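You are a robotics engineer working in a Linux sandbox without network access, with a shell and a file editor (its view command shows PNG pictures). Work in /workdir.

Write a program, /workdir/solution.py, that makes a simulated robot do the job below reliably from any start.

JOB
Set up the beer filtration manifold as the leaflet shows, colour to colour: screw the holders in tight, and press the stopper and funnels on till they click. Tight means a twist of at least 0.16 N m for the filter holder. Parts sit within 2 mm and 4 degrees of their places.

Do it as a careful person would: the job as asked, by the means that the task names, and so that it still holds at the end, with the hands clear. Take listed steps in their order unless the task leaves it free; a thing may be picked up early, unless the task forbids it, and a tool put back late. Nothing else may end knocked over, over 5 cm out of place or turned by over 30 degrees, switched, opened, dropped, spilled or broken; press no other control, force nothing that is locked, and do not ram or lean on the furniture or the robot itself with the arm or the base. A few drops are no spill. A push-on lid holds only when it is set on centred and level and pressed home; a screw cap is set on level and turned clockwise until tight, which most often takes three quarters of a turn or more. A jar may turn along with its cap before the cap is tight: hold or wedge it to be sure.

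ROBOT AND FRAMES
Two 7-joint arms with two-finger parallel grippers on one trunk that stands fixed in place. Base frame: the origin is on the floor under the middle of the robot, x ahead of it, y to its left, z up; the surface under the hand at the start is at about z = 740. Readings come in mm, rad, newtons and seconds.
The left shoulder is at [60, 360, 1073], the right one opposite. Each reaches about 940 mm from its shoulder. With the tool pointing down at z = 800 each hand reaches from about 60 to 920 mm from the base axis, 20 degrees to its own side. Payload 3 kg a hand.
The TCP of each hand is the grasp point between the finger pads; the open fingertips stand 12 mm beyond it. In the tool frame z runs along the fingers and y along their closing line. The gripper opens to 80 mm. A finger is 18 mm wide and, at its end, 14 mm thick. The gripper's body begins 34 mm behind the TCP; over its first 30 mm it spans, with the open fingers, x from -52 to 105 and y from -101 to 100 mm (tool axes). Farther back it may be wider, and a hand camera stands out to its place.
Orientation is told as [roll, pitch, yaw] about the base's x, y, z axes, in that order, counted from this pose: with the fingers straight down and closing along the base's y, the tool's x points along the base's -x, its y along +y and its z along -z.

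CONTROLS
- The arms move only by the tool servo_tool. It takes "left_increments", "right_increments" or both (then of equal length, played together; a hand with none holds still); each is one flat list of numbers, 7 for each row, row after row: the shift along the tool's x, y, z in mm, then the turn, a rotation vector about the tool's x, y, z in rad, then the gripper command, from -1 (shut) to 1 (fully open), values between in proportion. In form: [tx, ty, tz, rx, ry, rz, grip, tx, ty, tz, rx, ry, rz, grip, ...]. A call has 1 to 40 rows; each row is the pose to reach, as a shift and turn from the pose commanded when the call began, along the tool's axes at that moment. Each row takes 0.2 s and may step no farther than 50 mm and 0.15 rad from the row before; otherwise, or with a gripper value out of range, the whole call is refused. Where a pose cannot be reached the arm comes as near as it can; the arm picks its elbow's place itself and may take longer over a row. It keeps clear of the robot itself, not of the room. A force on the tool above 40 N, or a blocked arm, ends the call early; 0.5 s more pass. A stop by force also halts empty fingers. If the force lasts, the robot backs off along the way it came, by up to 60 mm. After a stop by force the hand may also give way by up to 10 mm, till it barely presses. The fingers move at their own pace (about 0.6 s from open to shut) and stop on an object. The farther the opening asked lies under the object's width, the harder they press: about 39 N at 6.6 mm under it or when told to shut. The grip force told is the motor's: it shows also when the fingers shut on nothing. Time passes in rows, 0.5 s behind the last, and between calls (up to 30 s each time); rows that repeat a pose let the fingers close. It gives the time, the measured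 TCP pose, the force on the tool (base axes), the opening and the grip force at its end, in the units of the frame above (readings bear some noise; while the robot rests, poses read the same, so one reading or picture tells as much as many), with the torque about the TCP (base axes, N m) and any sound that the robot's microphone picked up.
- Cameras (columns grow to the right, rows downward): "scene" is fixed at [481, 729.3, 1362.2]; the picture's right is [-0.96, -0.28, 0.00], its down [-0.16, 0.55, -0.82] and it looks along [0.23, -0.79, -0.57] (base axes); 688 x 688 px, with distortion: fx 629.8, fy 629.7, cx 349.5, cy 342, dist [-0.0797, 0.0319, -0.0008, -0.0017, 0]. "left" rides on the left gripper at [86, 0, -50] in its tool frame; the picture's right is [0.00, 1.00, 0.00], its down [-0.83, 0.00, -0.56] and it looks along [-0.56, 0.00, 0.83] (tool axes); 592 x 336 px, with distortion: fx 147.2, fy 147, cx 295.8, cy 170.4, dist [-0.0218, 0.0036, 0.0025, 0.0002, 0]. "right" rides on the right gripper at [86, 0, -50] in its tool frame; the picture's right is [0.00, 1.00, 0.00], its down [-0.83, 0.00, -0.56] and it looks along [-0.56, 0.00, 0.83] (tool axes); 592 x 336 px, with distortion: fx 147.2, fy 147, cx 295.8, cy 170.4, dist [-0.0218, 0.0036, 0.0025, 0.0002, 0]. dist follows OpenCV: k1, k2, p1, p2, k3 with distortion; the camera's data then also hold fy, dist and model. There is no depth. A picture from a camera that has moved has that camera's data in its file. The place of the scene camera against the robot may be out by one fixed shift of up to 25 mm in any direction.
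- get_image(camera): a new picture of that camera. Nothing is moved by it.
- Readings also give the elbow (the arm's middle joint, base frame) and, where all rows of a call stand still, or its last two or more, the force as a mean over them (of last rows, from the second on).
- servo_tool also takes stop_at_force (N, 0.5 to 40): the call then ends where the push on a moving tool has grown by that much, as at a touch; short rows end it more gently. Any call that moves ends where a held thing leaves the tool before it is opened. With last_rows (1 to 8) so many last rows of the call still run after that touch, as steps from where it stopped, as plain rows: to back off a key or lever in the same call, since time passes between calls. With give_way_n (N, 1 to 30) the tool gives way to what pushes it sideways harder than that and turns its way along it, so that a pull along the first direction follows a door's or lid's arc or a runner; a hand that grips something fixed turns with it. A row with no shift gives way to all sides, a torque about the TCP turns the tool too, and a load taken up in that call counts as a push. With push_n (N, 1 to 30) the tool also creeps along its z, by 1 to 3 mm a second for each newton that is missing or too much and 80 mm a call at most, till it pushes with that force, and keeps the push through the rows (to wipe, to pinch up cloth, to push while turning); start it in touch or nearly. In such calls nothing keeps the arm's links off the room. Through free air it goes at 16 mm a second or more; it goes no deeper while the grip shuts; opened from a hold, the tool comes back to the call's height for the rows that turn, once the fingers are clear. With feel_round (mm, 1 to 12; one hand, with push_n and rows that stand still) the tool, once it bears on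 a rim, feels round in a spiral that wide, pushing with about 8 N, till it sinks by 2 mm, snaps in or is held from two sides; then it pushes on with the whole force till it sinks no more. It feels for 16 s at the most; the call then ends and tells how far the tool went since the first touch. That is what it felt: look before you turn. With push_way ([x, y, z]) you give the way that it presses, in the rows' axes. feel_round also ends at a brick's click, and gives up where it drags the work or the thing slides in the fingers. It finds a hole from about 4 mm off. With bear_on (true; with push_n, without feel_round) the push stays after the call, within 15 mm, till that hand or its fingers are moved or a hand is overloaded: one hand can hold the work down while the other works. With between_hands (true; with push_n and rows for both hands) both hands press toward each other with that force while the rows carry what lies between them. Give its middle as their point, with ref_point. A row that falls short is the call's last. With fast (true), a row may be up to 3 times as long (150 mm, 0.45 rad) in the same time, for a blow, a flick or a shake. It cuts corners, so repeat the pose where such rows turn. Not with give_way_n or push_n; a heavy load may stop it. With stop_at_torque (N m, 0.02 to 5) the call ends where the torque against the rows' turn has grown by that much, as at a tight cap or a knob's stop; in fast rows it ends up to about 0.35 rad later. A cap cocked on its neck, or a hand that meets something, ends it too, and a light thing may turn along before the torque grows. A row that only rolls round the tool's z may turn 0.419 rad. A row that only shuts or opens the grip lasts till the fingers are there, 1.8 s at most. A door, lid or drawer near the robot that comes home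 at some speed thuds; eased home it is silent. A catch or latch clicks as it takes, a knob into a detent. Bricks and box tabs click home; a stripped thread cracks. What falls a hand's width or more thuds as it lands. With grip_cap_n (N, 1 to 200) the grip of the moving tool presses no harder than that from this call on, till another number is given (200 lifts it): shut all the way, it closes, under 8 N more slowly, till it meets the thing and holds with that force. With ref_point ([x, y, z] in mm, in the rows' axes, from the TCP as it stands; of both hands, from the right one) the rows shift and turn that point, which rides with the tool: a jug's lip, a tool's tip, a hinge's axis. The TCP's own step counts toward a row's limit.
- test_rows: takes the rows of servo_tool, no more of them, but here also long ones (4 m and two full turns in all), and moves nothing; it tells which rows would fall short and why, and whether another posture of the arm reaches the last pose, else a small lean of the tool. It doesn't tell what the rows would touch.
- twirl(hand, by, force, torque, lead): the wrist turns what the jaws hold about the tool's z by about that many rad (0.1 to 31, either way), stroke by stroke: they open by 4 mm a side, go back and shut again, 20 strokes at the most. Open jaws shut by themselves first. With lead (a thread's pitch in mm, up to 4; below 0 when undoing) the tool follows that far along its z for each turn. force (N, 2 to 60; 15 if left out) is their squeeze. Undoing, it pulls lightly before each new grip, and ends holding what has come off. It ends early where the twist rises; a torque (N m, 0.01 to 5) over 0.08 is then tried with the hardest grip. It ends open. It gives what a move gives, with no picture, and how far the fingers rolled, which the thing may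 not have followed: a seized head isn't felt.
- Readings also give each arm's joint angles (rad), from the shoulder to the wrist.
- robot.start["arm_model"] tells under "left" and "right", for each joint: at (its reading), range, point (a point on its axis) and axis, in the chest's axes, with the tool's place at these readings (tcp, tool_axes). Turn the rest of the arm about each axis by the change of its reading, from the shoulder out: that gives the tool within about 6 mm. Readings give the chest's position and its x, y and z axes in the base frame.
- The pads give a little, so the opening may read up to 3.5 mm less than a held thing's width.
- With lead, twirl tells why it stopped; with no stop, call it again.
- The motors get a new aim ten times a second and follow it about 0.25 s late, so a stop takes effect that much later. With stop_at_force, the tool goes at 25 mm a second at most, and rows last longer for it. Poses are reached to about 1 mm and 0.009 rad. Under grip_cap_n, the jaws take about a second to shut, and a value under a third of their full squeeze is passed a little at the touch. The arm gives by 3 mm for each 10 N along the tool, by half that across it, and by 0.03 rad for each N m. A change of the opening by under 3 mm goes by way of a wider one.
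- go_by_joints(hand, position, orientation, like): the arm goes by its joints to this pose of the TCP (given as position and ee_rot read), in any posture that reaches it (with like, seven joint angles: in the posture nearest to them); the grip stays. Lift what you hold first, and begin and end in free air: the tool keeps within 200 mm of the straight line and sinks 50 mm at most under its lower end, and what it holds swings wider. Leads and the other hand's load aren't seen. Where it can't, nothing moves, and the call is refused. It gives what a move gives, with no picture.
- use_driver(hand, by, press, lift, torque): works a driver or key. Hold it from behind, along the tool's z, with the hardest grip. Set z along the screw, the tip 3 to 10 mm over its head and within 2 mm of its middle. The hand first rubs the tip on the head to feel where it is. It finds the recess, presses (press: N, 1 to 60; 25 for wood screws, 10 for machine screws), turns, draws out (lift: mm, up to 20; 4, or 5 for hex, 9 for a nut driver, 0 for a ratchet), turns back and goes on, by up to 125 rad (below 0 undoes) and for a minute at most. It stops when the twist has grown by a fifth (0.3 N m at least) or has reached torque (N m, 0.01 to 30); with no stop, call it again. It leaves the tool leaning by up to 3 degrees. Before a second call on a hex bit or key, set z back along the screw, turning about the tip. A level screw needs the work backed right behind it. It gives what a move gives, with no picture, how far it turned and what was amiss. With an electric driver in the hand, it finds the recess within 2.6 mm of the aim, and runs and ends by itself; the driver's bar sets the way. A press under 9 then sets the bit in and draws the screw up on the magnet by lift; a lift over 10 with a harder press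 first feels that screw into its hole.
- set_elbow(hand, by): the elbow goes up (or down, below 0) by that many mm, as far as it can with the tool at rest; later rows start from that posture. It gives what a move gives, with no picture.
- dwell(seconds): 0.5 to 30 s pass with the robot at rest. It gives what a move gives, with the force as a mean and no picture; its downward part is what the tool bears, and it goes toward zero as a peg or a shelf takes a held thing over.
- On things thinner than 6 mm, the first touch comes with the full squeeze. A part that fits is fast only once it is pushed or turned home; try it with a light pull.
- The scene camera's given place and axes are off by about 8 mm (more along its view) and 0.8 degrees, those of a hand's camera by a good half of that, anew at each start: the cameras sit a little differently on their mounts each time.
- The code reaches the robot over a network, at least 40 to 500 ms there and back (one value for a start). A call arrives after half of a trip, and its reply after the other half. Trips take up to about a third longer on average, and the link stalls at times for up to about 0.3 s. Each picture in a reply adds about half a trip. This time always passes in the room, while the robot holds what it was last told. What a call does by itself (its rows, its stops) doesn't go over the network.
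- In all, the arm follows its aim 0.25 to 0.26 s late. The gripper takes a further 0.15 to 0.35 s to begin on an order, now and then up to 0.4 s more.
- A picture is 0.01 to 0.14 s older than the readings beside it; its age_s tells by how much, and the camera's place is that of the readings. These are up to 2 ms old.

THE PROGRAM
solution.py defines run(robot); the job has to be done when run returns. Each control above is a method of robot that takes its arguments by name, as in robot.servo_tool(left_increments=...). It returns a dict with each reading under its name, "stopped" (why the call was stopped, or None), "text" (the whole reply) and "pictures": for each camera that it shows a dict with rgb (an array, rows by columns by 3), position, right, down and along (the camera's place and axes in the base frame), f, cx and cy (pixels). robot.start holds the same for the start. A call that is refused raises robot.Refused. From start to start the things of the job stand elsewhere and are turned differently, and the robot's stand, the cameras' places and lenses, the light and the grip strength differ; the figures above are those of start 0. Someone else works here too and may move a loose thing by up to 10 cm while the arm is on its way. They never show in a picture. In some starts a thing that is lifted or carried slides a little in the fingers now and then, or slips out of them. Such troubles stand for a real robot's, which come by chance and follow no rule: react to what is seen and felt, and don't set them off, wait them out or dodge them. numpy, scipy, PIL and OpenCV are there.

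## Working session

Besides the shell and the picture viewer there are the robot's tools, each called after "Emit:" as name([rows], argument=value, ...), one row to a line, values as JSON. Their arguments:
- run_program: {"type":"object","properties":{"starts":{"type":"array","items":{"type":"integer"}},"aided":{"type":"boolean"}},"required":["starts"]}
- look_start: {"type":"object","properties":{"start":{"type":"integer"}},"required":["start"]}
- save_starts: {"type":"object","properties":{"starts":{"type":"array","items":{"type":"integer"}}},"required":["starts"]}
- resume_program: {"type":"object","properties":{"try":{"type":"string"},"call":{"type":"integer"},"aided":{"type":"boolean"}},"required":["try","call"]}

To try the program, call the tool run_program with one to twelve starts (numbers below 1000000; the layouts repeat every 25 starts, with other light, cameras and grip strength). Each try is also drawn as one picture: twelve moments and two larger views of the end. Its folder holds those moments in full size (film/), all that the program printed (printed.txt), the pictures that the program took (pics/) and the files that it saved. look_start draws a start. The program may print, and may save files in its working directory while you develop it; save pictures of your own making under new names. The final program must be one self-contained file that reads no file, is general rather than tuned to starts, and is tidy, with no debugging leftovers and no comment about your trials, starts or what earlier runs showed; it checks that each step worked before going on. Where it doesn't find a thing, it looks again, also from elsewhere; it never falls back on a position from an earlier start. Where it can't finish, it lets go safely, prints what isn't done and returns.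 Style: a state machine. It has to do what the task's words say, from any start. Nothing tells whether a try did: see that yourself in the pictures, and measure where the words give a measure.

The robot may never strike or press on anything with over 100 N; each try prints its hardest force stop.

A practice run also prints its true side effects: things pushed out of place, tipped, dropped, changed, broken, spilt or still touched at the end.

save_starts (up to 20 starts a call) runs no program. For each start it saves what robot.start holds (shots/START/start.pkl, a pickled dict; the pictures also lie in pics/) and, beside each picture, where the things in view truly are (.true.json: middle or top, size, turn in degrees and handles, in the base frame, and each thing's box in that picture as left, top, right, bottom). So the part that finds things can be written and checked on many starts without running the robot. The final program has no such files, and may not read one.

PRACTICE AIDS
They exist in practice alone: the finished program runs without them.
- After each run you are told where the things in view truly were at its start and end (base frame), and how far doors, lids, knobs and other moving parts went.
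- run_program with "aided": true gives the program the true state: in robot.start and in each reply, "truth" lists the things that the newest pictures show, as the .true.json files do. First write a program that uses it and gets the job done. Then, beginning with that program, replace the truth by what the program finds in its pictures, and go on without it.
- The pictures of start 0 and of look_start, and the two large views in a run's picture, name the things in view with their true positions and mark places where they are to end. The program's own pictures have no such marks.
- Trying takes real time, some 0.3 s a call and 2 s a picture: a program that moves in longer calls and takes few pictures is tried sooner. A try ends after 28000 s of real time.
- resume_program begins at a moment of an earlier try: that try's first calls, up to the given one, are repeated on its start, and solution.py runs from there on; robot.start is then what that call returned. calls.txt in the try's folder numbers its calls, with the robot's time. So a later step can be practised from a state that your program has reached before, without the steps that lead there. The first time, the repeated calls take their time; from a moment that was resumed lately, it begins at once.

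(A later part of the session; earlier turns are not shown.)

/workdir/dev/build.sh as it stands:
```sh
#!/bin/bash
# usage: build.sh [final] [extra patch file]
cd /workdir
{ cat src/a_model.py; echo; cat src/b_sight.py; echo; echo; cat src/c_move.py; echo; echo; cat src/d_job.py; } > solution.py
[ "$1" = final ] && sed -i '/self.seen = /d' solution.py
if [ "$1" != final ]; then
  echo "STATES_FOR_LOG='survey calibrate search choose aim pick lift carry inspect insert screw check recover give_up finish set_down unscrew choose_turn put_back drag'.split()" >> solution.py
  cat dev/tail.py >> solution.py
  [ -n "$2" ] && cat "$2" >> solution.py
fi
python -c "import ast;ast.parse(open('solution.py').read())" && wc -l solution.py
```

```bash
cd /workdir && cat src/c_move.py
```

```text
# ---------------------------------------------------------------------------- moving

class Trouble(Exception):
    """Something went otherwise than planned; the step can be tried again."""


class Pose(namedtuple("Pose", "position yaw tilt")):
    """A pose of the TCP. The tool tilts only about its closing line; yaw counts whole turns of the wrist."""

    @property
    def axes(self):
        return tool_axes(self.yaw, self.tilt)

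    def shifted(self, shift):
        return self._replace(position=self.position + shift)

    def at_least(self, z):
        return self.shifted(max(0, z - self.position[2]) * UP)

    def toward(self, other, share):
        return Pose(*(a + share * (b - a) for a, b in zip(self, other)))

    def apart(self, other):
        """The distance and the angle to the other pose."""
        return np.linalg.norm(other.position - self.position), np.hypot(other.yaw - self.yaw, other.tilt - self.tilt)

    def steps_to(self, other):
        distance, angle = self.apart(other)
        return [self.toward(other, u) for u in np.linspace(0, 1, int(max(distance / 20, angle / 0.2)) + 2)]


def holding(offset, top, yaw, tilt):
    """The pose that brings the point at this offset in the tool frame to top."""
    return Pose(top - tool_axes(yaw, tilt) @ offset, yaw, tilt)


class Arm:
    """One arm with its gripper and its camera."""

    WRIST, WRIST_OFFSET, SPAN = 207, 88, 706

    def __init__(self, robot, side):
        self.robot, self.side, self.reply = robot, side, robot.start
        self.sign = 1 if side == "left" else -1
        self.shoulder = np.array([60.0, 360 * self.sign, 1073])
        self.park = Pose(np.array([370.0, 530 * self.sign, 1010]), -0.6 * self.sign, 0.2)
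        self.mount = Mount(robot.start["pictures"][side], self.position)
        self.opening = 80.0

    def read(self, name):
        return np.array(self.reply[f"{self.side}_{name}"], float)

    @property
    def position(self):
        return self.read("position")

    @property
    def width(self):
        return float(self.read("grip_width"))

    @property
    def angles(self):
        """Yaw, tilt and roll, with the whole turns of the yaw taken from the last joint."""
        roll, tilt, yaw = self.read("ee_rot")
        wound = heading(self.position - self.shoulder) + self.sign * self.read("joint angles")[6]
        return np.array([yaw + 2 * np.pi * np.round((wound - yaw) / (2 * np.pi)), tilt, roll])

    @property
    def pose(self):
        return Pose(self.position, *self.angles[:2])

    def yaws(self, point, through=0.0):
        """The yaws that the wrist can take over this point, in steps through that one, and how far each is from an easy one."""
        ahead, yaws = heading(point - self.shoulder), through + np.pi / 20 * np.arange(-60, 61)
        yaws = yaws[abs(self.sign * (yaws - ahead) + 0.8) < 2.4]
        return zip(yaws, abs(yaws - ahead / 2))

    def stretch(self, pose):
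        """How far the wrist would be from the shoulder."""
        fingers = pose.axes[:, 2]
        wrist = pose.position - self.WRIST * fingers - self.shoulder
        return np.hypot(wrist @ fingers, np.linalg.norm(np.cross(wrist, fingers)) - self.WRIST_OFFSET)

    def reaches(self, pose):
        wrist = pose.position - self.WRIST * pose.axes[:, 2]
        return self.stretch(pose) < self.SPAN and min(self.sign * pose.position[1], self.sign * wrist[1]) > -270

    def within_reach(self, pose):
        """The pose, drawn in toward the shoulder as far as it has to be."""
        while self.stretch(pose) > self.SPAN:
            pose = pose.shifted(10 * unit((self.shoulder - pose.position) * [1, 1, 0]))
        return pose

    def outline(self, pose, hand):
        """The hand's points at this pose, with the underside of the forearm."""
        axes = pose.axes
        wrist = pose.position - self.WRIST * axes[:, 2]
        inward = unit(self.shoulder - wrist)
        forearm = lattice((40, 80, 130, 190, 250), (-40, 0, 40), (-58,)) @ [inward, np.cross(UP, inward), UP]
        return np.vstack([pose.position + hand @ axes.T, wrist + forearm])

    def increments(self, rows):
        return {f"{self.side}_increments": [float(value) for row in rows for value in (*row, self.opening / 40 - 1)]}

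    def row(self, position, angles):
        """The shift and turn from the measured pose to this one."""
        axes = tool_axes(*self.angles)
        return np.r_[(position - self.position) @ axes, Rotation.from_matrix(axes.T @ tool_axes(*angles)).as_rotvec()]

    def manages(self, *poses):
        """Whether the joints really take the hand down to each of these poses in turn."""
        way = [self.pose] + [pose.at_least(z) for pose in poses for z in (SAFE_Z + 70, 0, SAFE_Z + 70)]
        steps = [a.toward(b, u) for a, b in zip(way, way[1:]) for u in (0.25, 0.5, 0.75, 1)]
        reply = self.robot.test_rows(**self.increments(self.row(step.position, step[1:]) for step in steps))
        return not reply.get(f"{self.side} hand would fall short")

    def servo(self, rows, **options):
        self.reply = self.robot.servo_tool(**self.increments(rows), **options)

    def glide(self, goal, pace):
        """One call in a straight line from the measured pose, with a soft start and end."""
        start, turn = self.angles, np.r_[goal.yaw, goal.tilt, 0] - self.angles
        shift = goal.position - self.position
        count = int(np.ceil(max(np.linalg.norm(shift) / pace, np.linalg.norm(turn) / 0.13, 1e-3)))
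        speed = np.r_[0.3, 0.7, np.ones(count - 1), 0.7, 0.3, 0] if count > 1 else np.ones(1)
        self.servo([self.row(self.position + u * shift, start + u * turn) for u in np.cumsum(speed) / speed.sum()])

    def move(self, goal, pace=40):
        """Goes in a straight line through free air."""
        for _ in range(6):
            distance, angle = self.pose.apart(goal)
            if distance < 3 and angle < 0.025:
                return
            self.glide(self.pose.toward(goal, 1 / max(1, angle / 2.6, distance / (34 * pace))), pace)
            if self.reply["stopped"]:
                raise Trouble(f"the {self.side} arm was stopped: {self.reply['stopped']}")
        raise Trouble(f"the {self.side} arm can't get to its place")

    def align(self, goal):
        """Takes out the error in the level directions and in the angles; the last bit by halves, as the joints have play."""
        for _ in range(4):
            now = self.pose
            error = (goal.position - now.position) * [1, 1, 0]
            if np.linalg.norm(error) < 0.6 and abs(self.angles - [goal.yaw, goal.tilt, 0]).max() < 0.012:
                break
            self.glide(goal._replace(position=now.position + error * (0.5 if np.linalg.norm(error) < 1.5 else 0.8)), 5)

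    def feel(self, z, pace, force):
        """Goes straight down or up to z; tells whether it was stopped on the way, as by that force."""
        return self.creep((z - self.position[2]) * UP, pace, force)

    def creep(self, shift, pace, force):
        way = shift @ tool_axes(*self.angles)
        count = int(np.clip(np.ceil(np.linalg.norm(way) / pace), 1, 40))
        self.servo([np.r_[way * (k + 1) / count, 0, 0, 0] for k in range(count)], stop_at_force=force)
        return bool(self.reply["stopped"])

    def press(self, z, force):
        """Goes down slowly until it pushes with that force, or a little past z; tells whether it clicked."""
        self.feel(z - 2.5 - 0.3 * force, 0.7, force)
        return self.clicked

    def feel_round(self, force):
        """Lets what the hand holds find its seat under this push; tells whether it clicked."""
        down = -tool_axes(*self.angles)[2]
        self.servo(np.zeros((2, 6)), push_n=force, feel_round=4, push_way=[float(value) for value in down])
        return self.clicked

    @property
    def clicked(self):
        return any(line.startswith("heard") and ("snap" in line or "click" in line) for line in self.reply["text"].splitlines())

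    def set_fingers(self, opening, **options):
        if options or abs(opening - self.width) > 1.5:
            self.opening = opening
            self.servo(np.zeros((3, 6)), **options)

    def rest(self):
        """Waits until the arm stands still."""
        for _ in range(4):
            before = self.position
            self.reply = self.robot.dwell(seconds=0.5)
            if np.linalg.norm(self.position - before) < 0.3:
                break

    def look(self):
        self.rest()
        shot = self.robot.get_image(camera=self.side)["pictures"][self.side]
        return Picture(shot, self.mount, self.position, tool_axes(*self.angles), self.width)


# ---------------------------------------------------------------------------- planning

Plan = namedtuple("Plan", "cost arm part goal axis tilt pick place")
CAMERA = np.array([86.0, 0, -50])  # in the tool frame
FINGER_ROOM = 14  # how much wider than a part the fingers open
SAFE_Z = BENCH + 90  # over every loose part, wherever it may have got to


def best_grip(arm, part, top, axis, tilt, posts, banned=()):
    """The cheapest (cost, pose) from which the arm holds the part, tilted against its axis, or None."""
    hand, offset = hand_outline(part.kind.width + FINGER_ROOM), grip_offset(part.depth, tilt, part.toppled)
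    under = (np.linalg.norm(posts[:, :2] - top[:2], axis=1) < 8) & (posts[:, 3] > PORT_TOP - 30)
    posts, best = posts[~under], None
    for yaw, twist in sorted(arm.yaws(top, heading(axis)), key=lambda pair: pair[1]):
        if best and best[0] < 3 * twist:
            break
        ahead, aside, up = tool_axes(yaw, 0).T @ axis * [-1, 1, -1]
        pose = holding(offset, top, yaw, np.angle(np.exp(1j * tilt) * (up + 1j * ahead)))
        shunned = any(side == arm.side and abs(yaw - bad) < 0.3 for side, bad in banned)
        if shunned or abs(aside) > 0.07 or abs(pose.tilt) > 1.25:
            continue
        if arm.reaches(pose) and arm.reaches(pose.shifted(60 * UP).at_least(BENCH + 150)):
            points = arm.outline(pose, hand)
            gap = gaps(points, posts).min()
            cost = 3 * twist + 3 * max(0, 8 - gap) + 0.15 * max(0, arm.stretch(pose) - 670)
            if gap > 3 and points[:, 2].min() > BENCH + (1.5 if part.toppled else 0.2) and (best is None or cost < best[0]):
                best = cost, pose
    return best


def plan_transfer(arms, part, goal, posts, banned=(), axis=UP, tilts=None):
    """The cheapest Plan for one arm to bring the part's top to goal with this axis, or None."""
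    plans = []
    for tilt, arm in product(tilts or part.tilts, arms):
        distance = 0.01 * abs(part.top[1] - arm.shoulder[1])
        if any(plan.cost < 30 * abs(tilt) + distance for plan in plans):
            continue
        place = best_grip(arm, part, goal, axis, tilt, posts, banned)
        pick = place and best_grip(arm, part, part.top, part.axis, tilt, posts, banned)
        if pick:
            cost = 30 * max(abs(pick[1].tilt), abs(place[1].tilt)) + distance + pick[0] + place[0]
            plans.append(Plan(cost, arm, part, goal, axis, tilt, pick[1], place[1]))
    return cheapest(plans)


def can_hold(arms, part, top, posts):
    """Whether a hand would get round the part, with room to spare, if its top were there."""
    wider = posts + [0, 0, 6, 0]
    return any(best_grip(arm, part, top, part.axis, tilt, wider) for tilt, arm in product(part.tilts, arms))


def plan_drag(arms, part, shift, posts):
    """The cheapest Plan for one arm's shut fingertips to draw the part along this shift, by 70 at most, or None."""
    shift = shift * min(1, 70 / np.linalg.norm(shift))
    tips = Part(part.kind._replace(width=-FINGER_ROOM, depth=0))
    posts = posts[posts[:, 3] > part.crest[2] + 1]
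    passed = np.vstack([posts - np.r_[share * shift, 0] for share in (0, 0.33, 0.67, 1)])
    plans = []
    for arm, tilt in product(arms, (0, -0.3, 0.3, -0.6, 0.6, 0.9)):
        grip = best_grip(arm, tips, part.crest, UP, tilt, passed)
        if grip and arm.reaches(grip[1].shifted(shift)):
            cost = grip[0] + 20 * abs(tilt) + 0.01 * abs(part.top[1] - arm.shoulder[1])
            plans.append(Plan(cost, arm, part, part.top + shift, part.axis, tilt, grip[1], grip[1].shifted(shift)))
    return cheapest(plans)


def cheapest(plans):
    return min(filter(None, plans), key=lambda plan: plan.cost, default=None)


def plan_view(arm, kind, top, yaw, posts, standoff=45):
    """A pose near this yaw from which the arm's camera sees a part at top closely and wholly, or None."""
    hand = hand_outline(arm.opening)
    rim = top + kind.radius * spokes(np.linspace(0, 2 * np.pi, 10, endpoint=False)) - min(kind.height, 12) * UP
    choices = [(2 * abs(turn - yaw) + 0.06 * lift + 0.05 * more + 10 * abs(tilt), turn, lift, more, tilt)
               for (turn, _), lift, more, tilt in product(arm.yaws(top), (0, 40, 90), (0, 40), (0, -0.25))]
    best = None
    for cost, turn, lift, more, tilt in sorted(choices):
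        if best and best[0] < cost:
            break
        height = max(SAFE_Z + 65, top[2] + 100) + lift
        camera = np.r_[top[:2], height] - (standoff + more) * spokes(turn)
        pose = holding(CAMERA, camera, turn, tilt).at_least(SAFE_Z + 15)
        if arm.reaches(pose) and gaps(arm.outline(pose, hand), posts).min() > 10:
            rays = rim + np.linspace(0.05, 1, 16)[:, None, None] * (camera - rim)
            others = posts[np.linalg.norm(posts[:, :2] - top[:2], axis=1) > 2]
            cost += 20 * (gaps(rays.reshape(-1, 3), others).reshape(16, -1).min(0) < 1).mean()
            if best is None or cost < best[0]:
                best = cost, pose


def plan_way(arm, goal, hand, posts):
    """Poses that lead to over goal: up and across, if need be by way of a point nearer the robot."""
    start = arm.pose
    for inward, z in product((0, 130), np.arange(SAFE_Z + 15, 1050, 20)):
        way = [start.at_least(z), goal.at_least(z)]
        if inward:
            way.insert(1, way[0].toward(way[1], 0.5).shifted([-inward, 0, 0]))
        poses = [pose for a, b in zip(way, way[1:]) for pose in a.steps_to(b)]
        outlines = (arm.outline(pose, hand) for pose in poses)
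        if all(points[:, 2].min() > SAFE_Z and gaps(points, posts).min() > 9 for points in outlines):
            if max(map(arm.stretch, poses)) < arm.SPAN + 9:
                return way
    raise Trouble(f"there is no free way for the {arm.side} hand")
```

```bash
cd /workdir && sed -n 1,260p src/d_job.py
```

```text
# ---------------------------------------------------------------------------- the job

class Stuck(Exception):
    """The job can't be taken any further."""


class Job:
    """The state machine. Each state is a method that does its part and gives the next state."""

    MOST_DETOURS = 12  # for one step

    def __init__(self, robot):
        self.robot = robot
        self.arms = [Arm(robot, "left"), Arm(robot, "right")]
        self.bench = Bench()
        self.steps = list(STEPS)
        self.pictures = []
        self.arm = self.plan = None
        self.port = None  # where the plan leads; None: to a spot on the bench
        self.grip = None  # the held part's top in the tool frame
        self.banned = []  # (side, yaw) of grips that went wrong
        self.detours = 0

    def run(self):
        state = self.survey
        while state:
            try:
                state = state() if self.detours <= self.MOST_DETOURS else self.give_up()
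            except (Trouble, self.robot.Refused) as trouble:
                print(f"{state.__name__}: {trouble}")
                self.detours += 1
                state = self.recover
            except Exception as reason:
                print(f"{state.__name__} can't go on: {reason}")
                state = self.give_up

    # ---- helpers

    @property
    def part(self):
        return self.plan.part

    @property
    def fitted(self):
        """The part that has been set in for the present step, or None."""
        return next((part for part in self.bench.parts if (part.kind, part.port) == self.steps[0]), None)

    def holds(self):
        return -4 < self.arm.width - self.part.kind.width < 2

    def hand(self):
        """The outline of the working hand with what it holds, in the tool frame, with room for that to slide."""
        if self.grip is None:
            return hand_outline(self.arm.opening)
        kind = self.part.kind
        rim = kind.radius * spokes(np.linspace(0, 2 * np.pi, 12, endpoint=False))
        ends = np.vstack([rim, rim - (kind.height + 8) * UP])
        return np.vstack([hand_outline(kind.width), self.grip + ends @ tool_axes(0, self.plan.tilt)])

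    def use(self, arm):
        """Makes this arm the working one, once the other is out of its way."""
        if self.arm not in (None, arm):
            self.travel(self.arm.park)
        self.arm = arm

    def use_near(self, spot):
        """Changes to the arm on the spot's side, unless the working one gets there with ease."""
        if self.arm.sign * spot[1] < -150 or np.linalg.norm(spot[:2] - self.arm.shoulder[:2]) > 720:
            self.use(self.arms[int(spot[1] < 0)])

    def travel(self, goal):
        """Takes the working hand to goal over the things on the bench, and feels its way down among them."""
        arm = self.arm
        for pose in plan_way(arm, goal, self.hand(), self.bench.posts()):
            arm.move(pose, 15 if arm.position[2] < SAFE_Z or self.grip is not None else 40)
        arm.move(goal.at_least(SAFE_Z + 15), 40 if self.grip is None else 15)
        if arm.position[2] > goal.position[2] + 3 and arm.feel(goal.position[2], 5, 6):
            raise Trouble("the hand was stopped on its way down")

    def look_from(self, pose):
        """A picture from this pose, or from as near it as is clear and within reach."""
        arm, posts = self.arm, self.bench.posts()
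        arm.set_fingers(80)
        poses = (arm.within_reach(pose.shifted(lift * UP)) for lift in range(0, 200, 10))
        self.travel(next((pose for pose in poses if gaps(arm.outline(pose, self.hand()), posts).min() > 10), arm.park))
        return arm.look()

    def overview(self, spot, yaw, height):
        """A picture with the camera this high over the bench and a little short of the spot."""
        camera = np.r_[spot[:2], BENCH + height + 6 * self.detours] - 40 * spokes(yaw)
        return self.look_from(holding(CAMERA, camera, yaw, 0.0))

    def come_over(self, part, opening, tips_z):
        """Brings upright fingers, opened that wide, over a part in its port, their tips at that height."""
        posts = self.bench.posts(without=[part])
        for arm in sorted(self.arms, key=lambda arm: arm is not self.arm):
            grip = best_grip(arm, part, part.top, UP, 0.0, posts)
            if grip:
                self.use(arm)
                arm.set_fingers(opening)
                pose = grip[1]._replace(position=np.r_[part.top[:2], tips_z + 12])
                self.travel(pose)
                arm.align(pose)
                return
        raise Stuck(f"no hand gets over the {part.port} port")

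    def twirl(self, holder, by):
        """Takes hold of a holder in its port and turns it on its thread; tells whether it came tight."""
        top = holder.top[2] + THREAD
        self.come_over(holder, HOLDER.width + FINGER_ROOM, top + 12)
        arm = self.arm
        if arm.feel(top - HOLDER.depth + 12, 2, 5):
            raise Trouble(f"the fingers met something round the {holder}")
        options = {"torque": TIGHT, "lead": 3} if by > 0 else {"torque": 2 * TIGHT, "lead": -3}
        arm.reply = self.robot.twirl(hand=arm.side, by=by, force=20, **options)
        arm.opening, tight = arm.width, "torque asked for" in (arm.reply["stopped"] or "")
        self.let_go(holder)
        return tight

    def let_go(self, part):
        self.arm.set_fingers(part.kind.width + FINGER_ROOM)
        self.grip = None
        self.arm.move(self.arm.pose.shifted((part.depth + 15) * UP), 8)

    # ---- getting to know the bench

    def survey(self):
        """Looks over the bench from the robot's side until it has found the manifold."""
        for arm in self.arms:
            arm.move(arm.park)
        for views in [(420, 430), (430, 130)], [(560, 200)], [(400, 20)], [(620, 60)]:
            for arm in self.arms:
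                for x, y in views:
                    arm.move(Pose(np.array([x, y * arm.sign, 1000.0]), 0.0, 0.2))
                    self.pictures.append(arm.look())
                arm.move(arm.park)
            if self.bench.find_ports(self.pictures):
                self.bench.find_leaflet(self.pictures)
                return self.calibrate
        raise Stuck("the manifold wasn't found")

    def calibrate(self):
        """Shows each hand's camera the ports from several sides, which tells its mount and their places."""
        views = [(0, 0, 250), (40, 1.4, 200), (45, 0.3, 185), (-45, -0.2, 185), (-20, -1.4, 200), (0, -2.6, 210)]
        for arm in self.arms:
            self.use(arm)
            self.pictures.append(self.overview(self.bench.middle + [-20, 330 * arm.sign], 0.0, 260))
            close = [self.overview(self.bench.middle + [0, y * arm.sign], yaw * arm.sign, height) for y, yaw, height in views]
            self.pictures += close
            if not self.bench.calibrate(close):
                raise Trouble(f"the {arm.side} camera's pictures of the ports don't agree")
        self.bench.take_stock(self.pictures)
        self.bench.find_leaflet(self.pictures)
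        self.pictures = []
        return self.choose

    def search(self):
        """Looks afresh for the parts whose place isn't known: round where each was last seen, then all over."""
        missing = [part for part in self.bench.parts if part.top is None]
        clues = [part.last_seen[:2] for part in missing if part.last_seen is not None] or [self.bench.middle]
        clues = [clue for k, clue in enumerate(clues) if all(np.linalg.norm(clue - c) > 100 for c in clues[:k])][:2]
        spots = self.bench.middle + lattice((-170, 60), (-420, -210, 0, 210, 420))
        views = list(product(clues, (0.8, -0.8)))
        views += [(spot, 0.0) for spot in sorted(spots, key=lambda spot: np.linalg.norm(spot - clues[0]))]
        fresh = []
        for spot, turn in views:
            self.use_near(spot)
            fresh.append(self.overview(spot, heading(spot - self.arm.shoulder[:2]) + turn, 220))
            if len(fresh) > 1:
                missing = self.bench.take_stock(fresh)
            if not missing:
                return self.choose
        for part in missing:
            part.doubt()
        if self.bench.take_stock(fresh):
            for part in self.bench.loose:
                part.lose()
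        missing = self.bench.take_stock(fresh)
        if missing:
            raise Stuck("not found: " + ", ".join(map(str, missing)))
        return self.choose

    def inspect(self):
        """Looks from three sides at a part that may have fallen, to tell how it lies."""
        part = next(part for part in self.bench.loose if part.axis is None)
        kind, top, posts = part.kind, part.top, self.bench.beside(part)
        self.use_near(top)
        self.arm.set_fingers(80)
        ahead = heading(top - self.arm.shoulder) + 0.4 * self.detours % 1
        views = [plan_view(self.arm, kind, top, ahead + turn * self.arm.sign, self.bench.posts(), 80) for turn in (0.9, -0.9, -2.7)]
        agreement, top, axis = make_out([self.look_from(view) for view in views], part, posts) if all(views) else (0, top, UP)
        self.seen = agreement, top, axis
        if agreement < 0.4:
            part.ruled_out.append(part.top)
        if agreement < (0.4 if part.strikes(part.top) > 1 else 0.22):
            part.top = None
            raise Trouble(f"the {part} can't be made out")
        part.top, part.axis = top, axis
        return self.choose

    # ---- planning

    def choose(self):
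        """Plans the next step, or else a move that makes room for it."""
        bench = self.bench
        if not self.steps:
            return self.finish
        if any(part.top is None for part in bench.parts):
            return self.search
        if any(part.axis is None for part in bench.parts):
            return self.inspect
        if any(part.toppled for part in bench.parts):
            return self.choose_turn
        if self.fitted:
            return self.screw if self.fitted.kind is HOLDER else self.check
        kind, self.port = self.steps[0]
        goal = bench.over(self.port, BENCH + kind.home)
        parts = [part for part in bench.loose if part.suits(kind, self.port)]
        self.plan = cheapest(plan_transfer(self.arms, part, goal, bench.posts([part]), self.banned) for part in parts)
        if self.plan:
            self.detour(self.plan_aside(self.shut_in()))
            return self.aim
        blocking = [other for part in parts for other in self.in_the_way(part, goal, UP)]
        return self.aim if self.detour(self.plan_aside(blocking + parts)) else self.choose_drag(parts)

    def choose_turn(self):
        """Plans a move that brings a toppled part nearer to standing upright on the bench."""
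        part = next(part for part in self.bench.parts if part.toppled)
        posts, arms = self.bench.posts([part]), sorted(self.arms, key=lambda arm: abs(part.top[1] - arm.shoulder[1]))
        for (axis, tilts), arm in product(part.turns, arms):
            plans = [plan_transfer([arm], part, spot, posts, self.banned, axis, [tilt])
                     for spot, tilt in product(self.bench.free_spots(part, axis)[::2], tilts)]
            for plan in sorted(filter(None, plans), key=lambda plan: plan.cost):
                self.use(arm)
                if arm.manages(plan.pick, plan.place):
                    self.detour(plan)
                    return self.pick
        blocking = self.in_the_way(part, part.top, part.axis)
        return self.aim if self.detour(self.plan_aside(blocking)) else self.choose_drag([part])

    def choose_drag(self, parts):
        """Plans to drag one of these parts, which the fingers can't get round, toward a place where they can."""
        if self.banned:
            self.banned = []
            return self.choose
        for part in (part for part in parts if part.crest[2] < PORT_TOP + 15):
            posts, shifts = self.bench.posts([part]), self.bench.ways_out(part)
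            useful = (shift for shift in sorted(shifts, key=lambda shift: round(np.linalg.norm(shift)))
                      if part.toppled and can_hold(self.arms, part, part.top + shift, posts))
            for shift in chain(islice(useful, 8), shifts[:12]):
                if self.detour(plan_drag(self.arms, part, shift, posts)):
                    return self.drag
        raise Stuck(f"there is no way to take hold of the {parts[0]}")

    def detour(self, plan):
        """Takes up this plan, if it is one, for a move that leads to a spot on the bench."""
        if plan:
            self.plan, self.port = plan, None
            self.detours += 1
        return bool(plan)
```

```bash
cd /workdir && sed -n 260,520p src/d_job.py; cat dev/tail.py dev/p_lie.py dev/sum.sh
```

```text
        return bool(plan)

    def shut_in(self):
        """The loose parts that would be hard to get at once the planned one is in its place."""
        goal = self.plan.goal
        posts = np.vstack([self.bench.posts(without=self.bench.loose), np.r_[goal[:2], self.part.kind.radius, goal[2]]])
        for part in self.bench.loose:
            if part is not self.part and np.linalg.norm((part.top - goal)[:2]) < 130:
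                port = [port for kind, port in self.steps if part.suits(kind, port)][-1]
                plan = plan_transfer(self.arms, part, self.bench.over(port, BENCH + part.kind.home), posts)
                if not plan or plan.cost > 22:
                    yield part

    def in_the_way(self, part, goal, axis):
        """The upright loose parts that keep the hand from bringing this one to goal."""
        plan = plan_transfer(self.arms, part, goal, self.bench.posts(without=self.bench.loose), self.banned, axis)
        if not plan:
            return []
        hand = hand_outline(part.kind.width + FINGER_ROOM)
        swept = np.vstack([plan.arm.outline(pose, hand) for pose in (plan.pick, plan.place)])
        return [other for other in self.bench.loose
                if other is not part and not other.toppled and gaps(swept, other.post[None]).min() < 4]

    def plan_aside(self, parts):
        """A Plan that takes the first possible of these parts to a free spot, or None."""
        plans = (plan_transfer(self.arms, part, spot, self.bench.posts([part]), self.banned)
                 for part in parts for spot in self.bench.free_spots(part))
        return next(filter(None, plans), None)

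    # ---- one part's way to its place

    def aim(self):
        """Has a close look at the part and at what is round it, and settles the grip."""
        part, bench = self.part, self.bench
        self.use(self.plan.arm)
        self.arm.set_fingers(80)
        pic = self.look_from(plan_view(self.arm, part.kind, part.top, self.plan.pick.yaw, bench.posts()) or self.plan.pick)
        top, share = pic.fit(part.kind.edges, part.top, 14, bench.beside(part), part.axis)
        self.seen = share, top
        if share < 0.27:
            part.ruled_out.append(part.top)
            part.lose()
            raise Trouble(f"the {part} isn't where it was")
        bench.settle(part, top)
        bench.update(pic, but=part)
        plan = plan_transfer([self.arm], part, self.plan.goal, bench.posts([part]), self.banned)
        if plan is None or any(other.top is None for other in bench.parts):
            self.detours += 1
            return self.choose
        self.plan = plan
        return self.pick

    def pick(self):
        """Checks the part's place once more from right over it, and takes hold of it."""
        arm, part, kind, pose = self.arm, self.part, self.part.kind, self.plan.pick
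        self.banned.append((arm.side, pose.yaw))
        arm.set_fingers(kind.width + FINGER_ROOM)
        self.travel(pose.shifted((part.depth + 18) * UP))
        pic, others = arm.look(), self.bench.beside(part)
        top, share = pic.fit(kind.edges, part.top, 8, others, part.axis)
        self.seen = share, top
        in_view = not part.toppled and pic.likeness(kind.looks, part.colour, part.top[None], pic.veil(others))[1][0] > 0.7
        if in_view and share < 0.2:
            self.banned.pop()
            part.lose()
            raise Trouble(f"the {part} has gone")
        if in_view and share > 0.3 and np.linalg.norm(top - part.top) > 3.5:
            self.banned.pop()
            part.doubt()
            raise Trouble(f"the {part} doesn't stand as it seemed to")
        arm.align(pose)
        if arm.feel(pose.position[2], 2, 5) and arm.position[2] - pose.position[2] > 0.4 * part.depth:
            raise Trouble(f"the fingers met something round the {part}")
        arm.align(pose)
        arm.set_fingers(0, grip_cap_n=kind.squeeze)
        if not self.holds():
            part.doubt()
            raise Trouble(f"the fingers missed the {part}")
        self.banned.pop()
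        self.grip = (part.top - arm.position) @ tool_axes(*arm.angles) * [1, 0, 1]
        part.lose()
        return self.lift

    def lift(self):
        """Draws the part gently off its stand, stepping away from the manifold if it catches."""
        arm, bench = self.arm, self.bench
        away = np.r_[bench.back * np.sign(bench.back @ (arm.position[:2] - bench.middle)), 0]
        for _ in range(4):
            if not arm.feel(self.plan.pick.position[2] + 30, 4, 10):
                return self.carry
            if not self.holds() or arm.position[2] > PORT_TOP:
                break
            arm.move(arm.pose.shifted(4 * away), 2)
        raise Trouble(f"the {self.part} didn't come up")

    def carry(self):
        """Brings the part to just over its place."""
        _, yaw, tilt = self.plan.place
        self.travel(holding(self.grip, self.plan.goal + (self.part.kind.entry + 14) * UP, yaw, tilt))
        if not self.holds():
            raise Trouble(f"the {self.part} has slipped out")
        return self.insert if self.port else self.set_down

    def set_down(self):
        """Stands the part on the bench."""
        part, (_, yaw, tilt) = self.part, self.plan.place
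        self.arm.press(holding(self.grip, self.plan.goal, yaw, tilt).position[2], 4)
        self.let_go(part)
        part.top, part.axis = self.plan.goal, self.plan.axis
        if part.fallen or part.kind in ON_STANDS:
            part.doubt()
        return self.choose

    def drag(self):
        """Draws the part over the bench with the fingertips, bearing down anew for each short stroke."""
        arm, part, start, end = self.plan.arm, self.part, self.plan.pick, self.plan.place
        self.use(arm)
        arm.set_fingers(0)
        self.travel(start.shifted(20 * UP))
        strokes = round(start.apart(end)[0] / 13)
        step, side = (end.position - start.position) / strokes, np.cross(part.axis, UP)
        behind = -0.6 * side * (side @ step)  # so that a lying part can't roll back from under the fingers
        for stroke in range(strokes):
            arm.align(start.shifted(stroke * step + behind))
            if arm.feel(start.position[2] - 12, 1.5, 3):
                arm.creep(-1.8 * UP, 2, 20)
                arm.creep(step, 3, 15)
            arm.move(arm.pose.at_least(start.position[2] + 20), 8)
        part.drags.append((part.crest, unit(step)))
        part.top = self.plan.goal
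        part.doubt()
        part.lose()
        return self.choose

    def insert(self):
        """Sets the part into its seat and presses it down."""
        arm, part, kind, (_, yaw, tilt) = self.arm, self.part, self.part.kind, self.plan.place
        seat = holding(self.grip, self.plan.goal + THREAD * (kind is HOLDER) * UP, yaw, tilt)
        arm.align(seat)
        if not arm.feel(seat.position[2] + kind.entry + 4, 2, 4):
            arm.align(seat)
        clicked = arm.press(seat.position[2], kind.press)
        high = arm.position[2] - seat.position[2] > 2.5
        if self.holds() and not clicked and (kind in CLICKING or kind is HOLDER and high):
            arm.feel_round(kind.press)
        part.top, part.axis, part.port = self.plan.goal, UP, self.port
        self.let_go(part)
        return self.choose

    def screw(self):
        """Turns the holder clockwise until it is tight."""
        return self.check if any(self.twirl(self.fitted, 15) for _ in range(2)) else self.unscrew

    def unscrew(self):
        """Backs out a holder that hasn't gone down its thread, to set it in afresh."""
        holder = self.fitted
        self.twirl(holder, -14)
        holder.doubt()
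        raise Trouble(f"the {holder} didn't screw home")

    def check(self):
        """Presses on the part with the fingertips, which beds it down and tells whether it sits at its height."""
        part = self.fitted
        kind, top = part.kind, part.top[2]
        self.come_over(part, kind.pat, top + 16)
        self.arm.press(top + 12, kind.press)
        error = self.arm.position[2] - 12 - top
        self.seen = error
        self.arm.move(self.arm.pose.at_least(top + 32), 8)
        if -2.5 < error < 1.4:
            self.steps.pop(0)
            self.banned, self.detours = [], 0
            return self.choose
        if error > 0 and kind is HOLDER:
            return self.unscrew
        if error < 0:
            part.lose()
        part.doubt()
        raise Trouble(f"the {part} sits {error:+.1f} mm off its height")

    # ---- troubles and the end

    def recover(self):
        """Gets the hand clear and notes what is no longer sure, to try the step again."""
        arm, bench = self.arm, self.bench
        if arm is None:
            return self.survey
        stopped = arm.reply["stopped"]
        self.detours += 3 * ("passed its limit" in (stopped or ""))
        arm.rest()
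        if self.grip is not None and self.holds():
            arm.feel(arm.position[2] + 20, 4, 15)
            return self.carry if self.detours < 2 else self.put_back
        if stopped and not self.pictures:
            for part in bench.loose:
                twin = self.grip is not None and part.kind is self.part.kind
                if part.top is not None and not twin and np.linalg.norm((part.top - arm.position)[:2]) < 150:
                    part.lose()
        if self.grip is not None:
            self.note_drop()
        arm.set_fingers(min(80, arm.width + 8))
        arm.move(arm.pose.shifted(20 * UP).at_least(SAFE_Z + 15), 10)
        return self.calibrate if self.pictures else self.choose

    def note_drop(self):
        """The part has left the fingers: it may be in its seat or on the bench, and may have upset what lies loose in a port."""
        part, spot, self.grip = self.part, self.arm.position, None
        part.doubt()
        part.last_seen = spot
        if self.port and np.linalg.norm((spot - self.plan.goal)[:2]) < 20:
            part.top, part.axis, part.port = self.plan.goal, UP, self.port
        uppermost = {port: kind for kind, port in STEPS if (kind, port) not in self.steps}
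        self.steps[:0] = [(kind, port) for port, kind in uppermost.items()
                          if kind in LAID_ON and np.linalg.norm((self.bench.over(port, 0) - spot)[:2]) < 110 and not part.port]

    def put_back(self):
        """Returns the part to where it was taken from, so that another way can be planned."""
        pick, part = self.plan.pick, self.part
        with suppress(Trouble):
            self.travel(pick.shifted(20 * UP))
            self.arm.align(pick)
        self.arm.feel(min(pick.position[2], self.arm.position[2]) - 3, 2, 4)
        part.top = self.arm.position + self.arm.pose.axes @ self.grip
        self.let_go(part)
        part.doubt()
        self.banned.append((self.arm.side, self.plan.place.yaw))
        return self.choose

    def give_up(self):
        """Puts back what the hand holds, takes the hand away and tells what isn't done."""
        with suppress(Exception):
            if self.grip is not None and self.holds():
                self.put_back()
            self.grip = None
            if self.arm and self.bench.middle is not None:
                self.travel(self.arm.park)
        print("Not done: " + ", ".join(f"{kind.name} at the {port} port" for kind, port in self.steps))

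    def finish(self):
        """Takes the hand away."""
        self.travel(self.arm.park)
        print("The manifold is set up.")


def run(robot):
    Job(robot).run()


# ======== development tail (not part of the final program) ========
import pickle, time, traceback
np.set_printoptions(precision=1, suppress=True, linewidth=200)
_NM = {'filter holder': 'holder', 'filter funnel': 'funnel', 'funnel lid': 'lid', 'rubber stopper': 'stopper', 'sintered disc': 'disc', 'gasket ring': 'gasket'}
_G = {'truth': [], 'job': None, 'state': '', 'data': [], 'n': 0, 'log': None, 't': 0}
def _log(*a):
    print(*a, file=_G['log'], flush=True)
class _Proxy:
    def __init__(self, robot):
        self._r = robot; self.start = robot.start; self.Refused = robot.Refused
    def __getattr__(self, name):
        f = getattr(self._r, name)
        def g(**k):
            r = f(**k); _G['n'] += 1
            if 'truth' in r: _G['truth'] = r['truth']
            _G['t'] = r.get('time_s', _G['t'])
            side = k.get('hand') or ('left' if 'left_increments' in k else 'right' if 'right_increments' in k else None)
            if name == 'test_rows': _log('   test', r['text'][:150], repr(r.get(side + ' hand would fall short'))[:40])
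            elif side:
                opts = {a: b for a, b in k.items() if 'increments' not in a and a != 'hand'}
                heard = [l for l in r['text'].split('\n') if 'heard' in l or 'rolled' in l or 'reach' in l or 'felt' in l]
                rows = k.get(side + '_increments', [0] * 7)
                _log(f"      #{_G['n']} t{_G['t']:.0f} {name[:5]} {side[0]} n{len(rows)//7} {opts or ''} p{np.array(r[side+'_position'])} r{np.round(r[side+'_ee_rot'],3).tolist()} F{np.array(r[side+'_force'])} w{r[side+'_grip_width']:.1f} {(r['stopped'] or '').split(';')[0].replace('the force on the tool changed by as much as was asked', 'FORCE')[:110]} {heard or ''} {np.round(r[side+'_joint angles'],1).tolist() if len(rows)>70 else ''}")
                if 'feel_round' in k: _log('   FEEL', [l for l in r['text'].split('\n') if not l.startswith(('left', 'right', 'chest', 'time', 'truth'))][:4])
                job = _G['job']
                if job.grip is not None and _G['truth']:
                    R = tool_axes(*np.array(r[side + '_ee_rot'])[::-1]); top = np.array(r[side + '_position']) + R @ job.grip; t = _true(job.part.kind, top)
                    if t:
                        d = (np.r_[t['centre'][:2], t['foot_top_z'][1]] - top) @ R
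                        if not job.part.toppled and (np.linalg.norm(d) > 3.2 or t['tilt'] > 4): _log(f"   SLID {job.part} {d} tilt {t['tilt']} tooltilt {r[side + '_ee_rot'][1]:.2f}")
            return r
        return g
def _true(kind, near):
    c = [t for t in _G['truth'] if _NM.get(t['name']) == kind.name]
    if not c: return None
    t = min(c, key=lambda t: np.linalg.norm(np.array(t['centre'])[:2] - near[:2]))
    return t
def _desc(t, ref):
    if t is None: return 'no truth'
    return f"true-d {np.array(t['centre'])[:2] - ref[:2]} top-d {t['foot_top_z'][1] - ref[2]:.1f} tilt {t.get('tilt')}"
_look0 = Arm.look
def _look(self):
    pic = _look0(self); job = _G['job']
    _G['data'].append(dict(state=_G['state'], side=self.side, shot=pic.shot, tcp=pic.tcp, tool=pic.tool, width=pic.width, truth=_G['truth'], n=_G['n'],
                           shift=self.mount.shift, turn=self.mount.turn, kind=job.plan and job.part.kind.name, colour=job.plan and job.part.colour, grip=job.grip, goal=job.plan and job.plan.goal, flags=[(p.fallen, p.axis, p.stand, p.last_seen) for p in job.bench.parts],
                           middle=job.bench.middle, bearing=job.bench.bearing, tops=[(p.kind.name, p.colour, p.top, p.port) for p in job.bench.parts]))
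    _log(f"      #{_G['n']} picture {len(_G['data'])-1}")
    if job.grip is not None:
        top = pic.tcp + pic.tool @ job.grip; t = _true(job.part.kind, top)
        if t:
            d = (np.r_[t['centre'][:2], t['foot_top_z'][1]] - top) @ pic.tool
            _log(f"   held {job.part}: slid(tool) {d} tilt {t.get('tilt')}")
    return pic
Arm.look = _look
def _wrap(name):
    f = getattr(Job, name)
    def g(self):
        _G['state'] = name; t0 = time.process_time()
        _log(f"[{name}] t{_G['t']:.0f} #{_G['n']} {self.part if self.plan else ''} {self.port or ''} {self.arm.side if self.arm else ''}")
        self.seen = None; who = next((p for p in self.bench.loose if p.axis is None), None) if name == 'inspect' else self.fitted if name == 'check' else self.plan and self.part; _top0 = who and who.top
        try:
            nxt = f(self)
        except Exception as e:
            _log(f"   !! {type(e).__name__} {e}"); raise
        finally:
            if self.seen is not None and name == 'check': _log(f"   pat {who} {self.seen:.1f} {_desc(_true(who.kind, _top0), _top0)}")
            elif self.seen is not None:
                t = _true(who.kind, self.seen[1])
                _log(f"   seen {who} {self.seen[0]:.2f} at {self.seen[1]} {np.round(self.seen[2:], 2).tolist() or ''} {_desc(t, self.seen[1])} {t and t['centre']} cd {t and self.seen[1] - (self.seen[2] if len(self.seen) > 2 else UP) * who.kind.height / 2 - t['centre']}")
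        if name in ('choose', 'aim', 'choose_turn') and self.plan and nxt.__name__ in ('aim', 'pick', 'drag'): _log(f"   plan {self.part} {self.plan.arm.side} c{self.plan.cost:.1f} pick {self.plan.pick.position} y{self.plan.pick.yaw:.2f} t{self.plan.pick.tilt:.2f} place {self.plan.place.position} y{self.plan.place.yaw:.2f} t{self.plan.place.tilt:.2f}")
        if name in ('calibrate', 'search'): _log('   middle', np.round(self.bench.middle, 2).tolist(), round(float(self.bench.bearing - np.pi / 2) * 95, 2), [(str(p), p.top) for p in self.bench.parts if not p.port])
        if time.process_time() - t0 > 2: _log(f"   cpu {time.process_time() - t0:.1f}")
        return nxt
    g.__name__ = name
    setattr(Job, name, g)
for _n in STATES_FOR_LOG:
    if hasattr(Job, _n): _wrap(_n)
def run(robot):
    _G['log'] = open('log.txt', 'w')
    job = _G['job'] = Job(_Proxy(robot))
    try:
        job.run()
    except Exception:
        traceback.print_exc(); _log(traceback.format_exc())
    finally:
        pickle.dump(_G['data'][-45:], open('data.pkl', 'wb'))
# dev patch: lay a funnel down behind the manifold, along it
_rng = np.random.default_rng(int(time.time() * 1000) % 100000)
_init0 = Job.__init__
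def _init(self, robot):
    _init0(self, robot); self.steps = [s for s in STEPS if s[0] not in (DISC, GASKET)]
Job.__init__ = _init
_lift0 = Job.lift; _dropped = []
def _lift(self):
    nxt = _lift0(self)
    if self.port == 'red' and self.part.kind is FUNNEL and not _dropped:
        _dropped.append(1); a = self.arm; b = self.bench; hand = self.hand(); posts = b.posts()
        poses = [Pose(np.r_[b.middle + t * b.back + s * b.along, z], yaw * a.sign, tilt) for z in (835, 845, 855, 870, 890) for t, s in zip(_rng.uniform(48, 90, 30), _rng.uniform(-70, 70, 30)) for yaw in (-1.57, 1.57) for tilt in (0.8, -0.8)]
        pose = next(p for p in poses if a.reaches(p) and a.reaches(p.at_least(990)) and all(gaps(a.outline(p.shifted(u * UP), hand), posts).min() > 5 for u in (0, 30, 60, 100)) and room(p.position, posts[posts[:, 3] < 830]) > 35 and a.manages(p))
        a.move(a.pose.at_least(1010), 15); a.move(pose.at_least(1010), 15); a.move(pose, 10)
        a.set_fingers(self.part.kind.width + 12); a.move(a.pose.at_least(990), 15); a.set_fingers(0); a.rest(); a.reply['stopped'] = 'drop'
        _log('   DROPPED', self.part, pose); raise Trouble('dropped on purpose')
    return nxt
_lift.__name__ = 'lift'; Job.lift = _lift
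_choose0 = Job.choose
def _choose(self):
    return self.finish if self.steps[0][0] is LID else _choose0(self)
_choose.__name__ = 'choose'; Job.choose = _choose
Job.shut_in = lambda self: []
_drop0 = Job.note_drop
def _nd(self):
    steps = list(self.steps); _drop0(self); self.steps = steps
Job.note_drop = _nd
#!/bin/bash
# short summary of the troubles in a run
for f in /workdir/runs/$1_start*/log.txt; do echo "== $f"; awk '
/^\[inspect\]/{insp=1} /^\[(aim|pick|choose|check)\]/{insp=0} /^\[(choose_turn|drag)\]/{turn=1} /^\[choose\]/{turn=0}
/DROPPED|!!|Traceback|Error|FEEL/{print} insp&&/seen/{print} turn&&/plan/{print} /^\[(finish|give_up|put_back|unscrew|drag)/{print} /   test/&&!/every row/{n++} END{print "failed tests", n}' $f | grep -v "on purpose" | cut -c1-${2:-190}; done
```

```bash
cd /workdir && cp -r src dev/src_v6 && dev/build.sh final && grep -n "seen = \|_log\|truth" solution.py | head; awk 'length>120' solution.py | wc -l
```

```text
1522 solution.py
86:        self.last_seen = self.stand = None
104:            self.top = self.last_seen = self.top + (self.kind.radius * UP - self.kind.band * self.axis if self.toppled else 0)
273:            seen = (np.einsum("ni,nij->nj", marks - tcps, axes) - self.shift) @ self.turn
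447:    seen = []
452:    seen = np.float32(np.vstack(seen))
453:    seen = seen[np.isfinite(seen).all(1)]
1485:        part.last_seen = spot
26
```

Emit:
run_program(starts=[301,303,306,307])

```text
start 301: the program ran to its end; ended at 949 s after 427 calls; force stops 0; side effects: none; picture: runs/036_start301/film.png
truly, at the start (base frame, mm): sintered disc middle [452.0, -185.0, 757.0], turned -88.0 degrees; gasket ring middle [382.0, -187.0, 755.0], turned -88.0 degrees; funnel lid middle [275.0, 22.0, 752.0], turned 62.0 degrees; sintered disc middle [455.0, -268.0, 757.0], turned -88.0 degrees; gasket ring middle [385.0, -271.0, 755.0], turned -88.0 degrees; funnel lid middle [293.0, -172.0, 752.0], turned 18.0 degrees; filter holder middle [471.0, 382.0, 769.0], turned -68.0 degrees; filter funnel middle [396.0, 147.0, 779.0], turned 144.0 degrees; filter holder middle [505.0, 298.0, 769.0], turned -68.0 degrees; filter funnel middle [378.0, 276.0, 779.0], turned -27.0 degrees; rubber stopper middle [411.0, -79.0, 755.0], turned -127.0 degrees; drying board middle [418.0, -228.0, 746.0], turned -88.0 degrees; manifold leaflet middle [769.0, 154.0, 873.0], turned -84.0 degrees; socket block middle [488.0, 340.0, 752.0], turned -68.0 degrees
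truly, at the end (base frame, mm): funnel lid middle [510.0, -55.0, 917.0], turned 71.0 degrees; filter holder middle [510.0, -55.0, 817.0], turned -78.0 degrees; filter funnel middle [510.0, -55.0, 872.0], turned -35.0 degrees; rubber stopper middle [510.0, 40.0, 813.0], turned -127.0 degrees; hose plug middle [306.0, -658.0, 748.0], turned 0.0 degrees; hose plug middle [366.0, -698.0, 748.0], turned 0.0 degrees; socket block middle [488.0, 340.0, 752.0], turned -68.0 degrees; peg board middle [365.0, 770.0, 749.0], turned -90.0 degrees; drying board middle [418.0, -228.0, 746.0], turned -88.0 degrees
The manifold is set up.

start 303: the program ran to its end; ended at 938 s after 423 calls; force stops 0; side effects: none; picture: runs/036_start303/film.png
truly, at the start (base frame, mm): sintered disc middle [738.0, -247.0, 757.0], turned -123.0 degrees; gasket ring middle [679.0, -209.0, 755.0], turned -123.0 degrees; funnel lid middle [313.0, -51.0, 752.0], turned 147.0 degrees; sintered disc middle [692.0, -318.0, 757.0], turned -123.0 degrees; gasket ring middle [633.0, -280.0, 755.0], turned -123.0 degrees; funnel lid middle [464.0, -264.0, 752.0], turned -163.0 degrees; filter holder middle [662.0, 343.0, 769.0], turned -106.0 degrees; filter funnel middle [459.0, 360.0, 779.0], turned 19.0 degrees; filter holder middle [637.0, 257.0, 769.0], turned -106.0 degrees; filter funnel middle [623.0, -52.0, 779.0], turned -55.0 degrees; rubber stopper middle [668.0, 151.0, 755.0], turned -21.0 degrees; socket block middle [650.0, 300.0, 752.0], turned -106.0 degrees; drying board middle [685.0, -264.0, 746.0], turned -123.0 degrees; manifold leaflet middle [855.0, 104.0, 873.0], turned -89.0 degrees
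truly, at the end (base frame, mm): funnel lid middle [560.0, -56.0, 917.0], turned 138.0 degrees; sintered disc middle [559.0, 135.0, 841.0], turned -105.0 degrees; gasket ring middle [560.0, 135.0, 843.0], turned -105.0 degrees; funnel lid middle [560.0, 135.0, 917.0], turned -155.0 degrees; filter holder middle [560.0, 135.0, 817.0], turned -109.0 degrees; filter funnel middle [560.0, 135.0, 872.0], turned 9.0 degrees; filter holder middle [560.0, -55.0, 817.0], turned -109.0 degrees; filter funnel middle [560.0, -55.0, 872.0], turned -55.0 degrees; rubber stopper middle [560.0, 40.0, 813.0], turned -21.0 degrees; air filter middle [415.0, 645.0, 769.0], turned -90.0 degrees; hose plug middle [356.0, -658.0, 748.0], turned 0.0 degrees; stirrer motor middle [530.0, 670.0, 778.0], turned -90.0 degrees; hose plug middle [416.0, -698.0, 748.0], turned 0.0 degrees; sparger tube middle [635.0, 695.0, 829.0], turned -90.0 degrees; peg board middle [415.0, 770.0, 749.0], turned -90.0 degrees; port stopper middle [530.0, 770.0, 772.0], turned -90.0 degrees
pick: the lid has gone
The manifold is set up.

start 306: the program ran to its end; ended at 898 s after 371 calls; force stops 0; side effects: none; picture: runs/036_start306/film.png
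truly, at the start (base frame, mm): sintered disc middle [506.0, -278.0, 757.0], turned -77.0 degrees; gasket ring middle [437.0, -294.0, 755.0], turned -77.0 degrees; funnel lid middle [448.0, -532.0, 752.0], turned -147.0 degrees; sintered disc middle [524.0, -360.0, 757.0], turned -77.0 degrees; gasket ring middle [456.0, -375.0, 755.0], turned -77.0 degrees; funnel lid middle [467.0, -97.0, 752.0], turned 159.0 degrees; filter holder middle [640.0, 203.0, 769.0], turned -106.0 degrees; filter funnel middle [348.0, 167.0, 779.0], turned -150.0 degrees; filter holder middle [615.0, 117.0, 769.0], turned -106.0 degrees; filter funnel middle [677.0, 306.0, 779.0], turned -78.0 degrees; rubber stopper middle [355.0, -18.0, 755.0], turned 145.0 degrees; drying board middle [481.0, -327.0, 746.0], turned -77.0 degrees; socket block middle [627.0, 160.0, 752.0], turned -106.0 degrees; manifold leaflet middle [748.0, -177.0, 873.0], turned -78.0 degrees
truly, at the end (base frame, mm): funnel lid middle [510.0, -156.0, 917.0], turned 176.0 degrees; filter holder middle [510.0, 35.0, 817.0], turned -130.0 degrees; filter funnel middle [510.0, 35.0, 872.0], turned -149.0 degrees; filter holder middle [510.0, -155.0, 817.0], turned -118.0 degrees; filter funnel middle [510.0, -155.0, 872.0], turned -104.0 degrees; rubber stopper middle [510.0, -60.0, 813.0], turned 140.0 degrees; air filter middle [365.0, 545.0, 769.0], turned -90.0 degrees; air filter middle [365.0, 600.0, 769.0], turned -90.0 degrees; stirrer motor middle [480.0, 570.0, 778.0], turned -90.0 degrees; peg board middle [365.0, 670.0, 749.0], turned -90.0 degrees; impeller middle [365.0, 705.0, 755.0], turned -90.0 degrees; probe rack middle [585.0, 670.0, 801.0], turned -90.0 degrees; drying board middle [481.0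, -327.0, 746.0], turned -77.0 degrees; hose plug middle [306.0, -758.0, 748.0], turned 0.0 degrees; impeller middle [365.0, 785.0, 755.0], turned -90.0 degrees; hose plug middle [366.0, -798.0, 748.0], turned 0.0 degrees
The manifold is set up.

start 307: the program ran to its end; ended at 1035 s after 399 calls; force stops 0; side effects: none; picture: runs/036_start307/film.png
truly, at the start (base frame, mm): sintered disc middle [627.0, -288.0, 757.0], turned -81.0 degrees; gasket ring middle [558.0, -299.0, 755.0], turned -81.0 degrees; funnel lid middle [507.0, -10.0, 752.0], turned 169.0 degrees; sintered disc middle [640.0, -371.0, 757.0], turned -81.0 degrees; gasket ring middle [571.0, -382.0, 755.0], turned -81.0 degrees; funnel lid middle [417.0, -377.0, 752.0], turned 38.0 degrees; filter holder middle [652.0, 292.0, 769.0], turned -70.0 degrees; filter funnel middle [398.0, 337.0, 779.0], turned 88.0 degrees; filter holder middle [683.0, 207.0, 769.0], turned -70.0 degrees; filter funnel middle [676.0, -24.0, 779.0], turned -104.0 degrees; rubber stopper middle [417.0, -78.0, 755.0], turned 138.0 degrees; socket block middle [667.0, 250.0, 752.0], turned -70.0 degrees; drying board middle [599.0, -335.0, 746.0], turned -81.0 degrees; sparger tube middle [685.0, 645.0, 829.0], turned -90.0 degrees; manifold leaflet middle [870.0, -53.0, 873.0], turned -83.0 degrees
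truly, at the end (base frame, mm): funnel lid middle [610.0, -105.0, 917.0], turned 160.0 degrees; funnel lid middle [610.0, 85.0, 917.0], turned 57.0 degrees; filter holder middle [610.0, 85.0, 817.0], turned -75.0 degrees; filter funnel middle [610.0, 85.0, 872.0], turned 89.0 degrees; filter holder middle [610.0, -105.0, 817.0], turned -71.0 degrees; filter funnel middle [610.0, -105.0, 872.0], turned -95.0 degrees; rubber stopper middle [610.0, -10.0, 813.0], turned 138.0 degrees; air filter middle [465.0, 595.0, 769.0], turned -90.0 degrees; air filter middle [465.0, 650.0, 769.0], turned -90.0 degrees; hose plug middle [406.0, -708.0, 748.0], turned 0.0 degrees; stirrer motor middle [580.0, 620.0, 778.0], turned -90.0 degrees; peg board middle [465.0, 720.0, 749.0], turned -90.0 degrees; hose plug middle [466.0, -748.0, 748.0], turned 0.0 degrees; sparger tube middle [685.0, 645.0, 829.0], turned -90.0 degrees; temperature probe middle [685.0, 695.0, 829.0], turned -90.0 degrees; drying board middle [599.0, -335.0, 746.0], turned -81.0 degrees
aim: the blue funnel isn't where it was
The manifold is set up.
```

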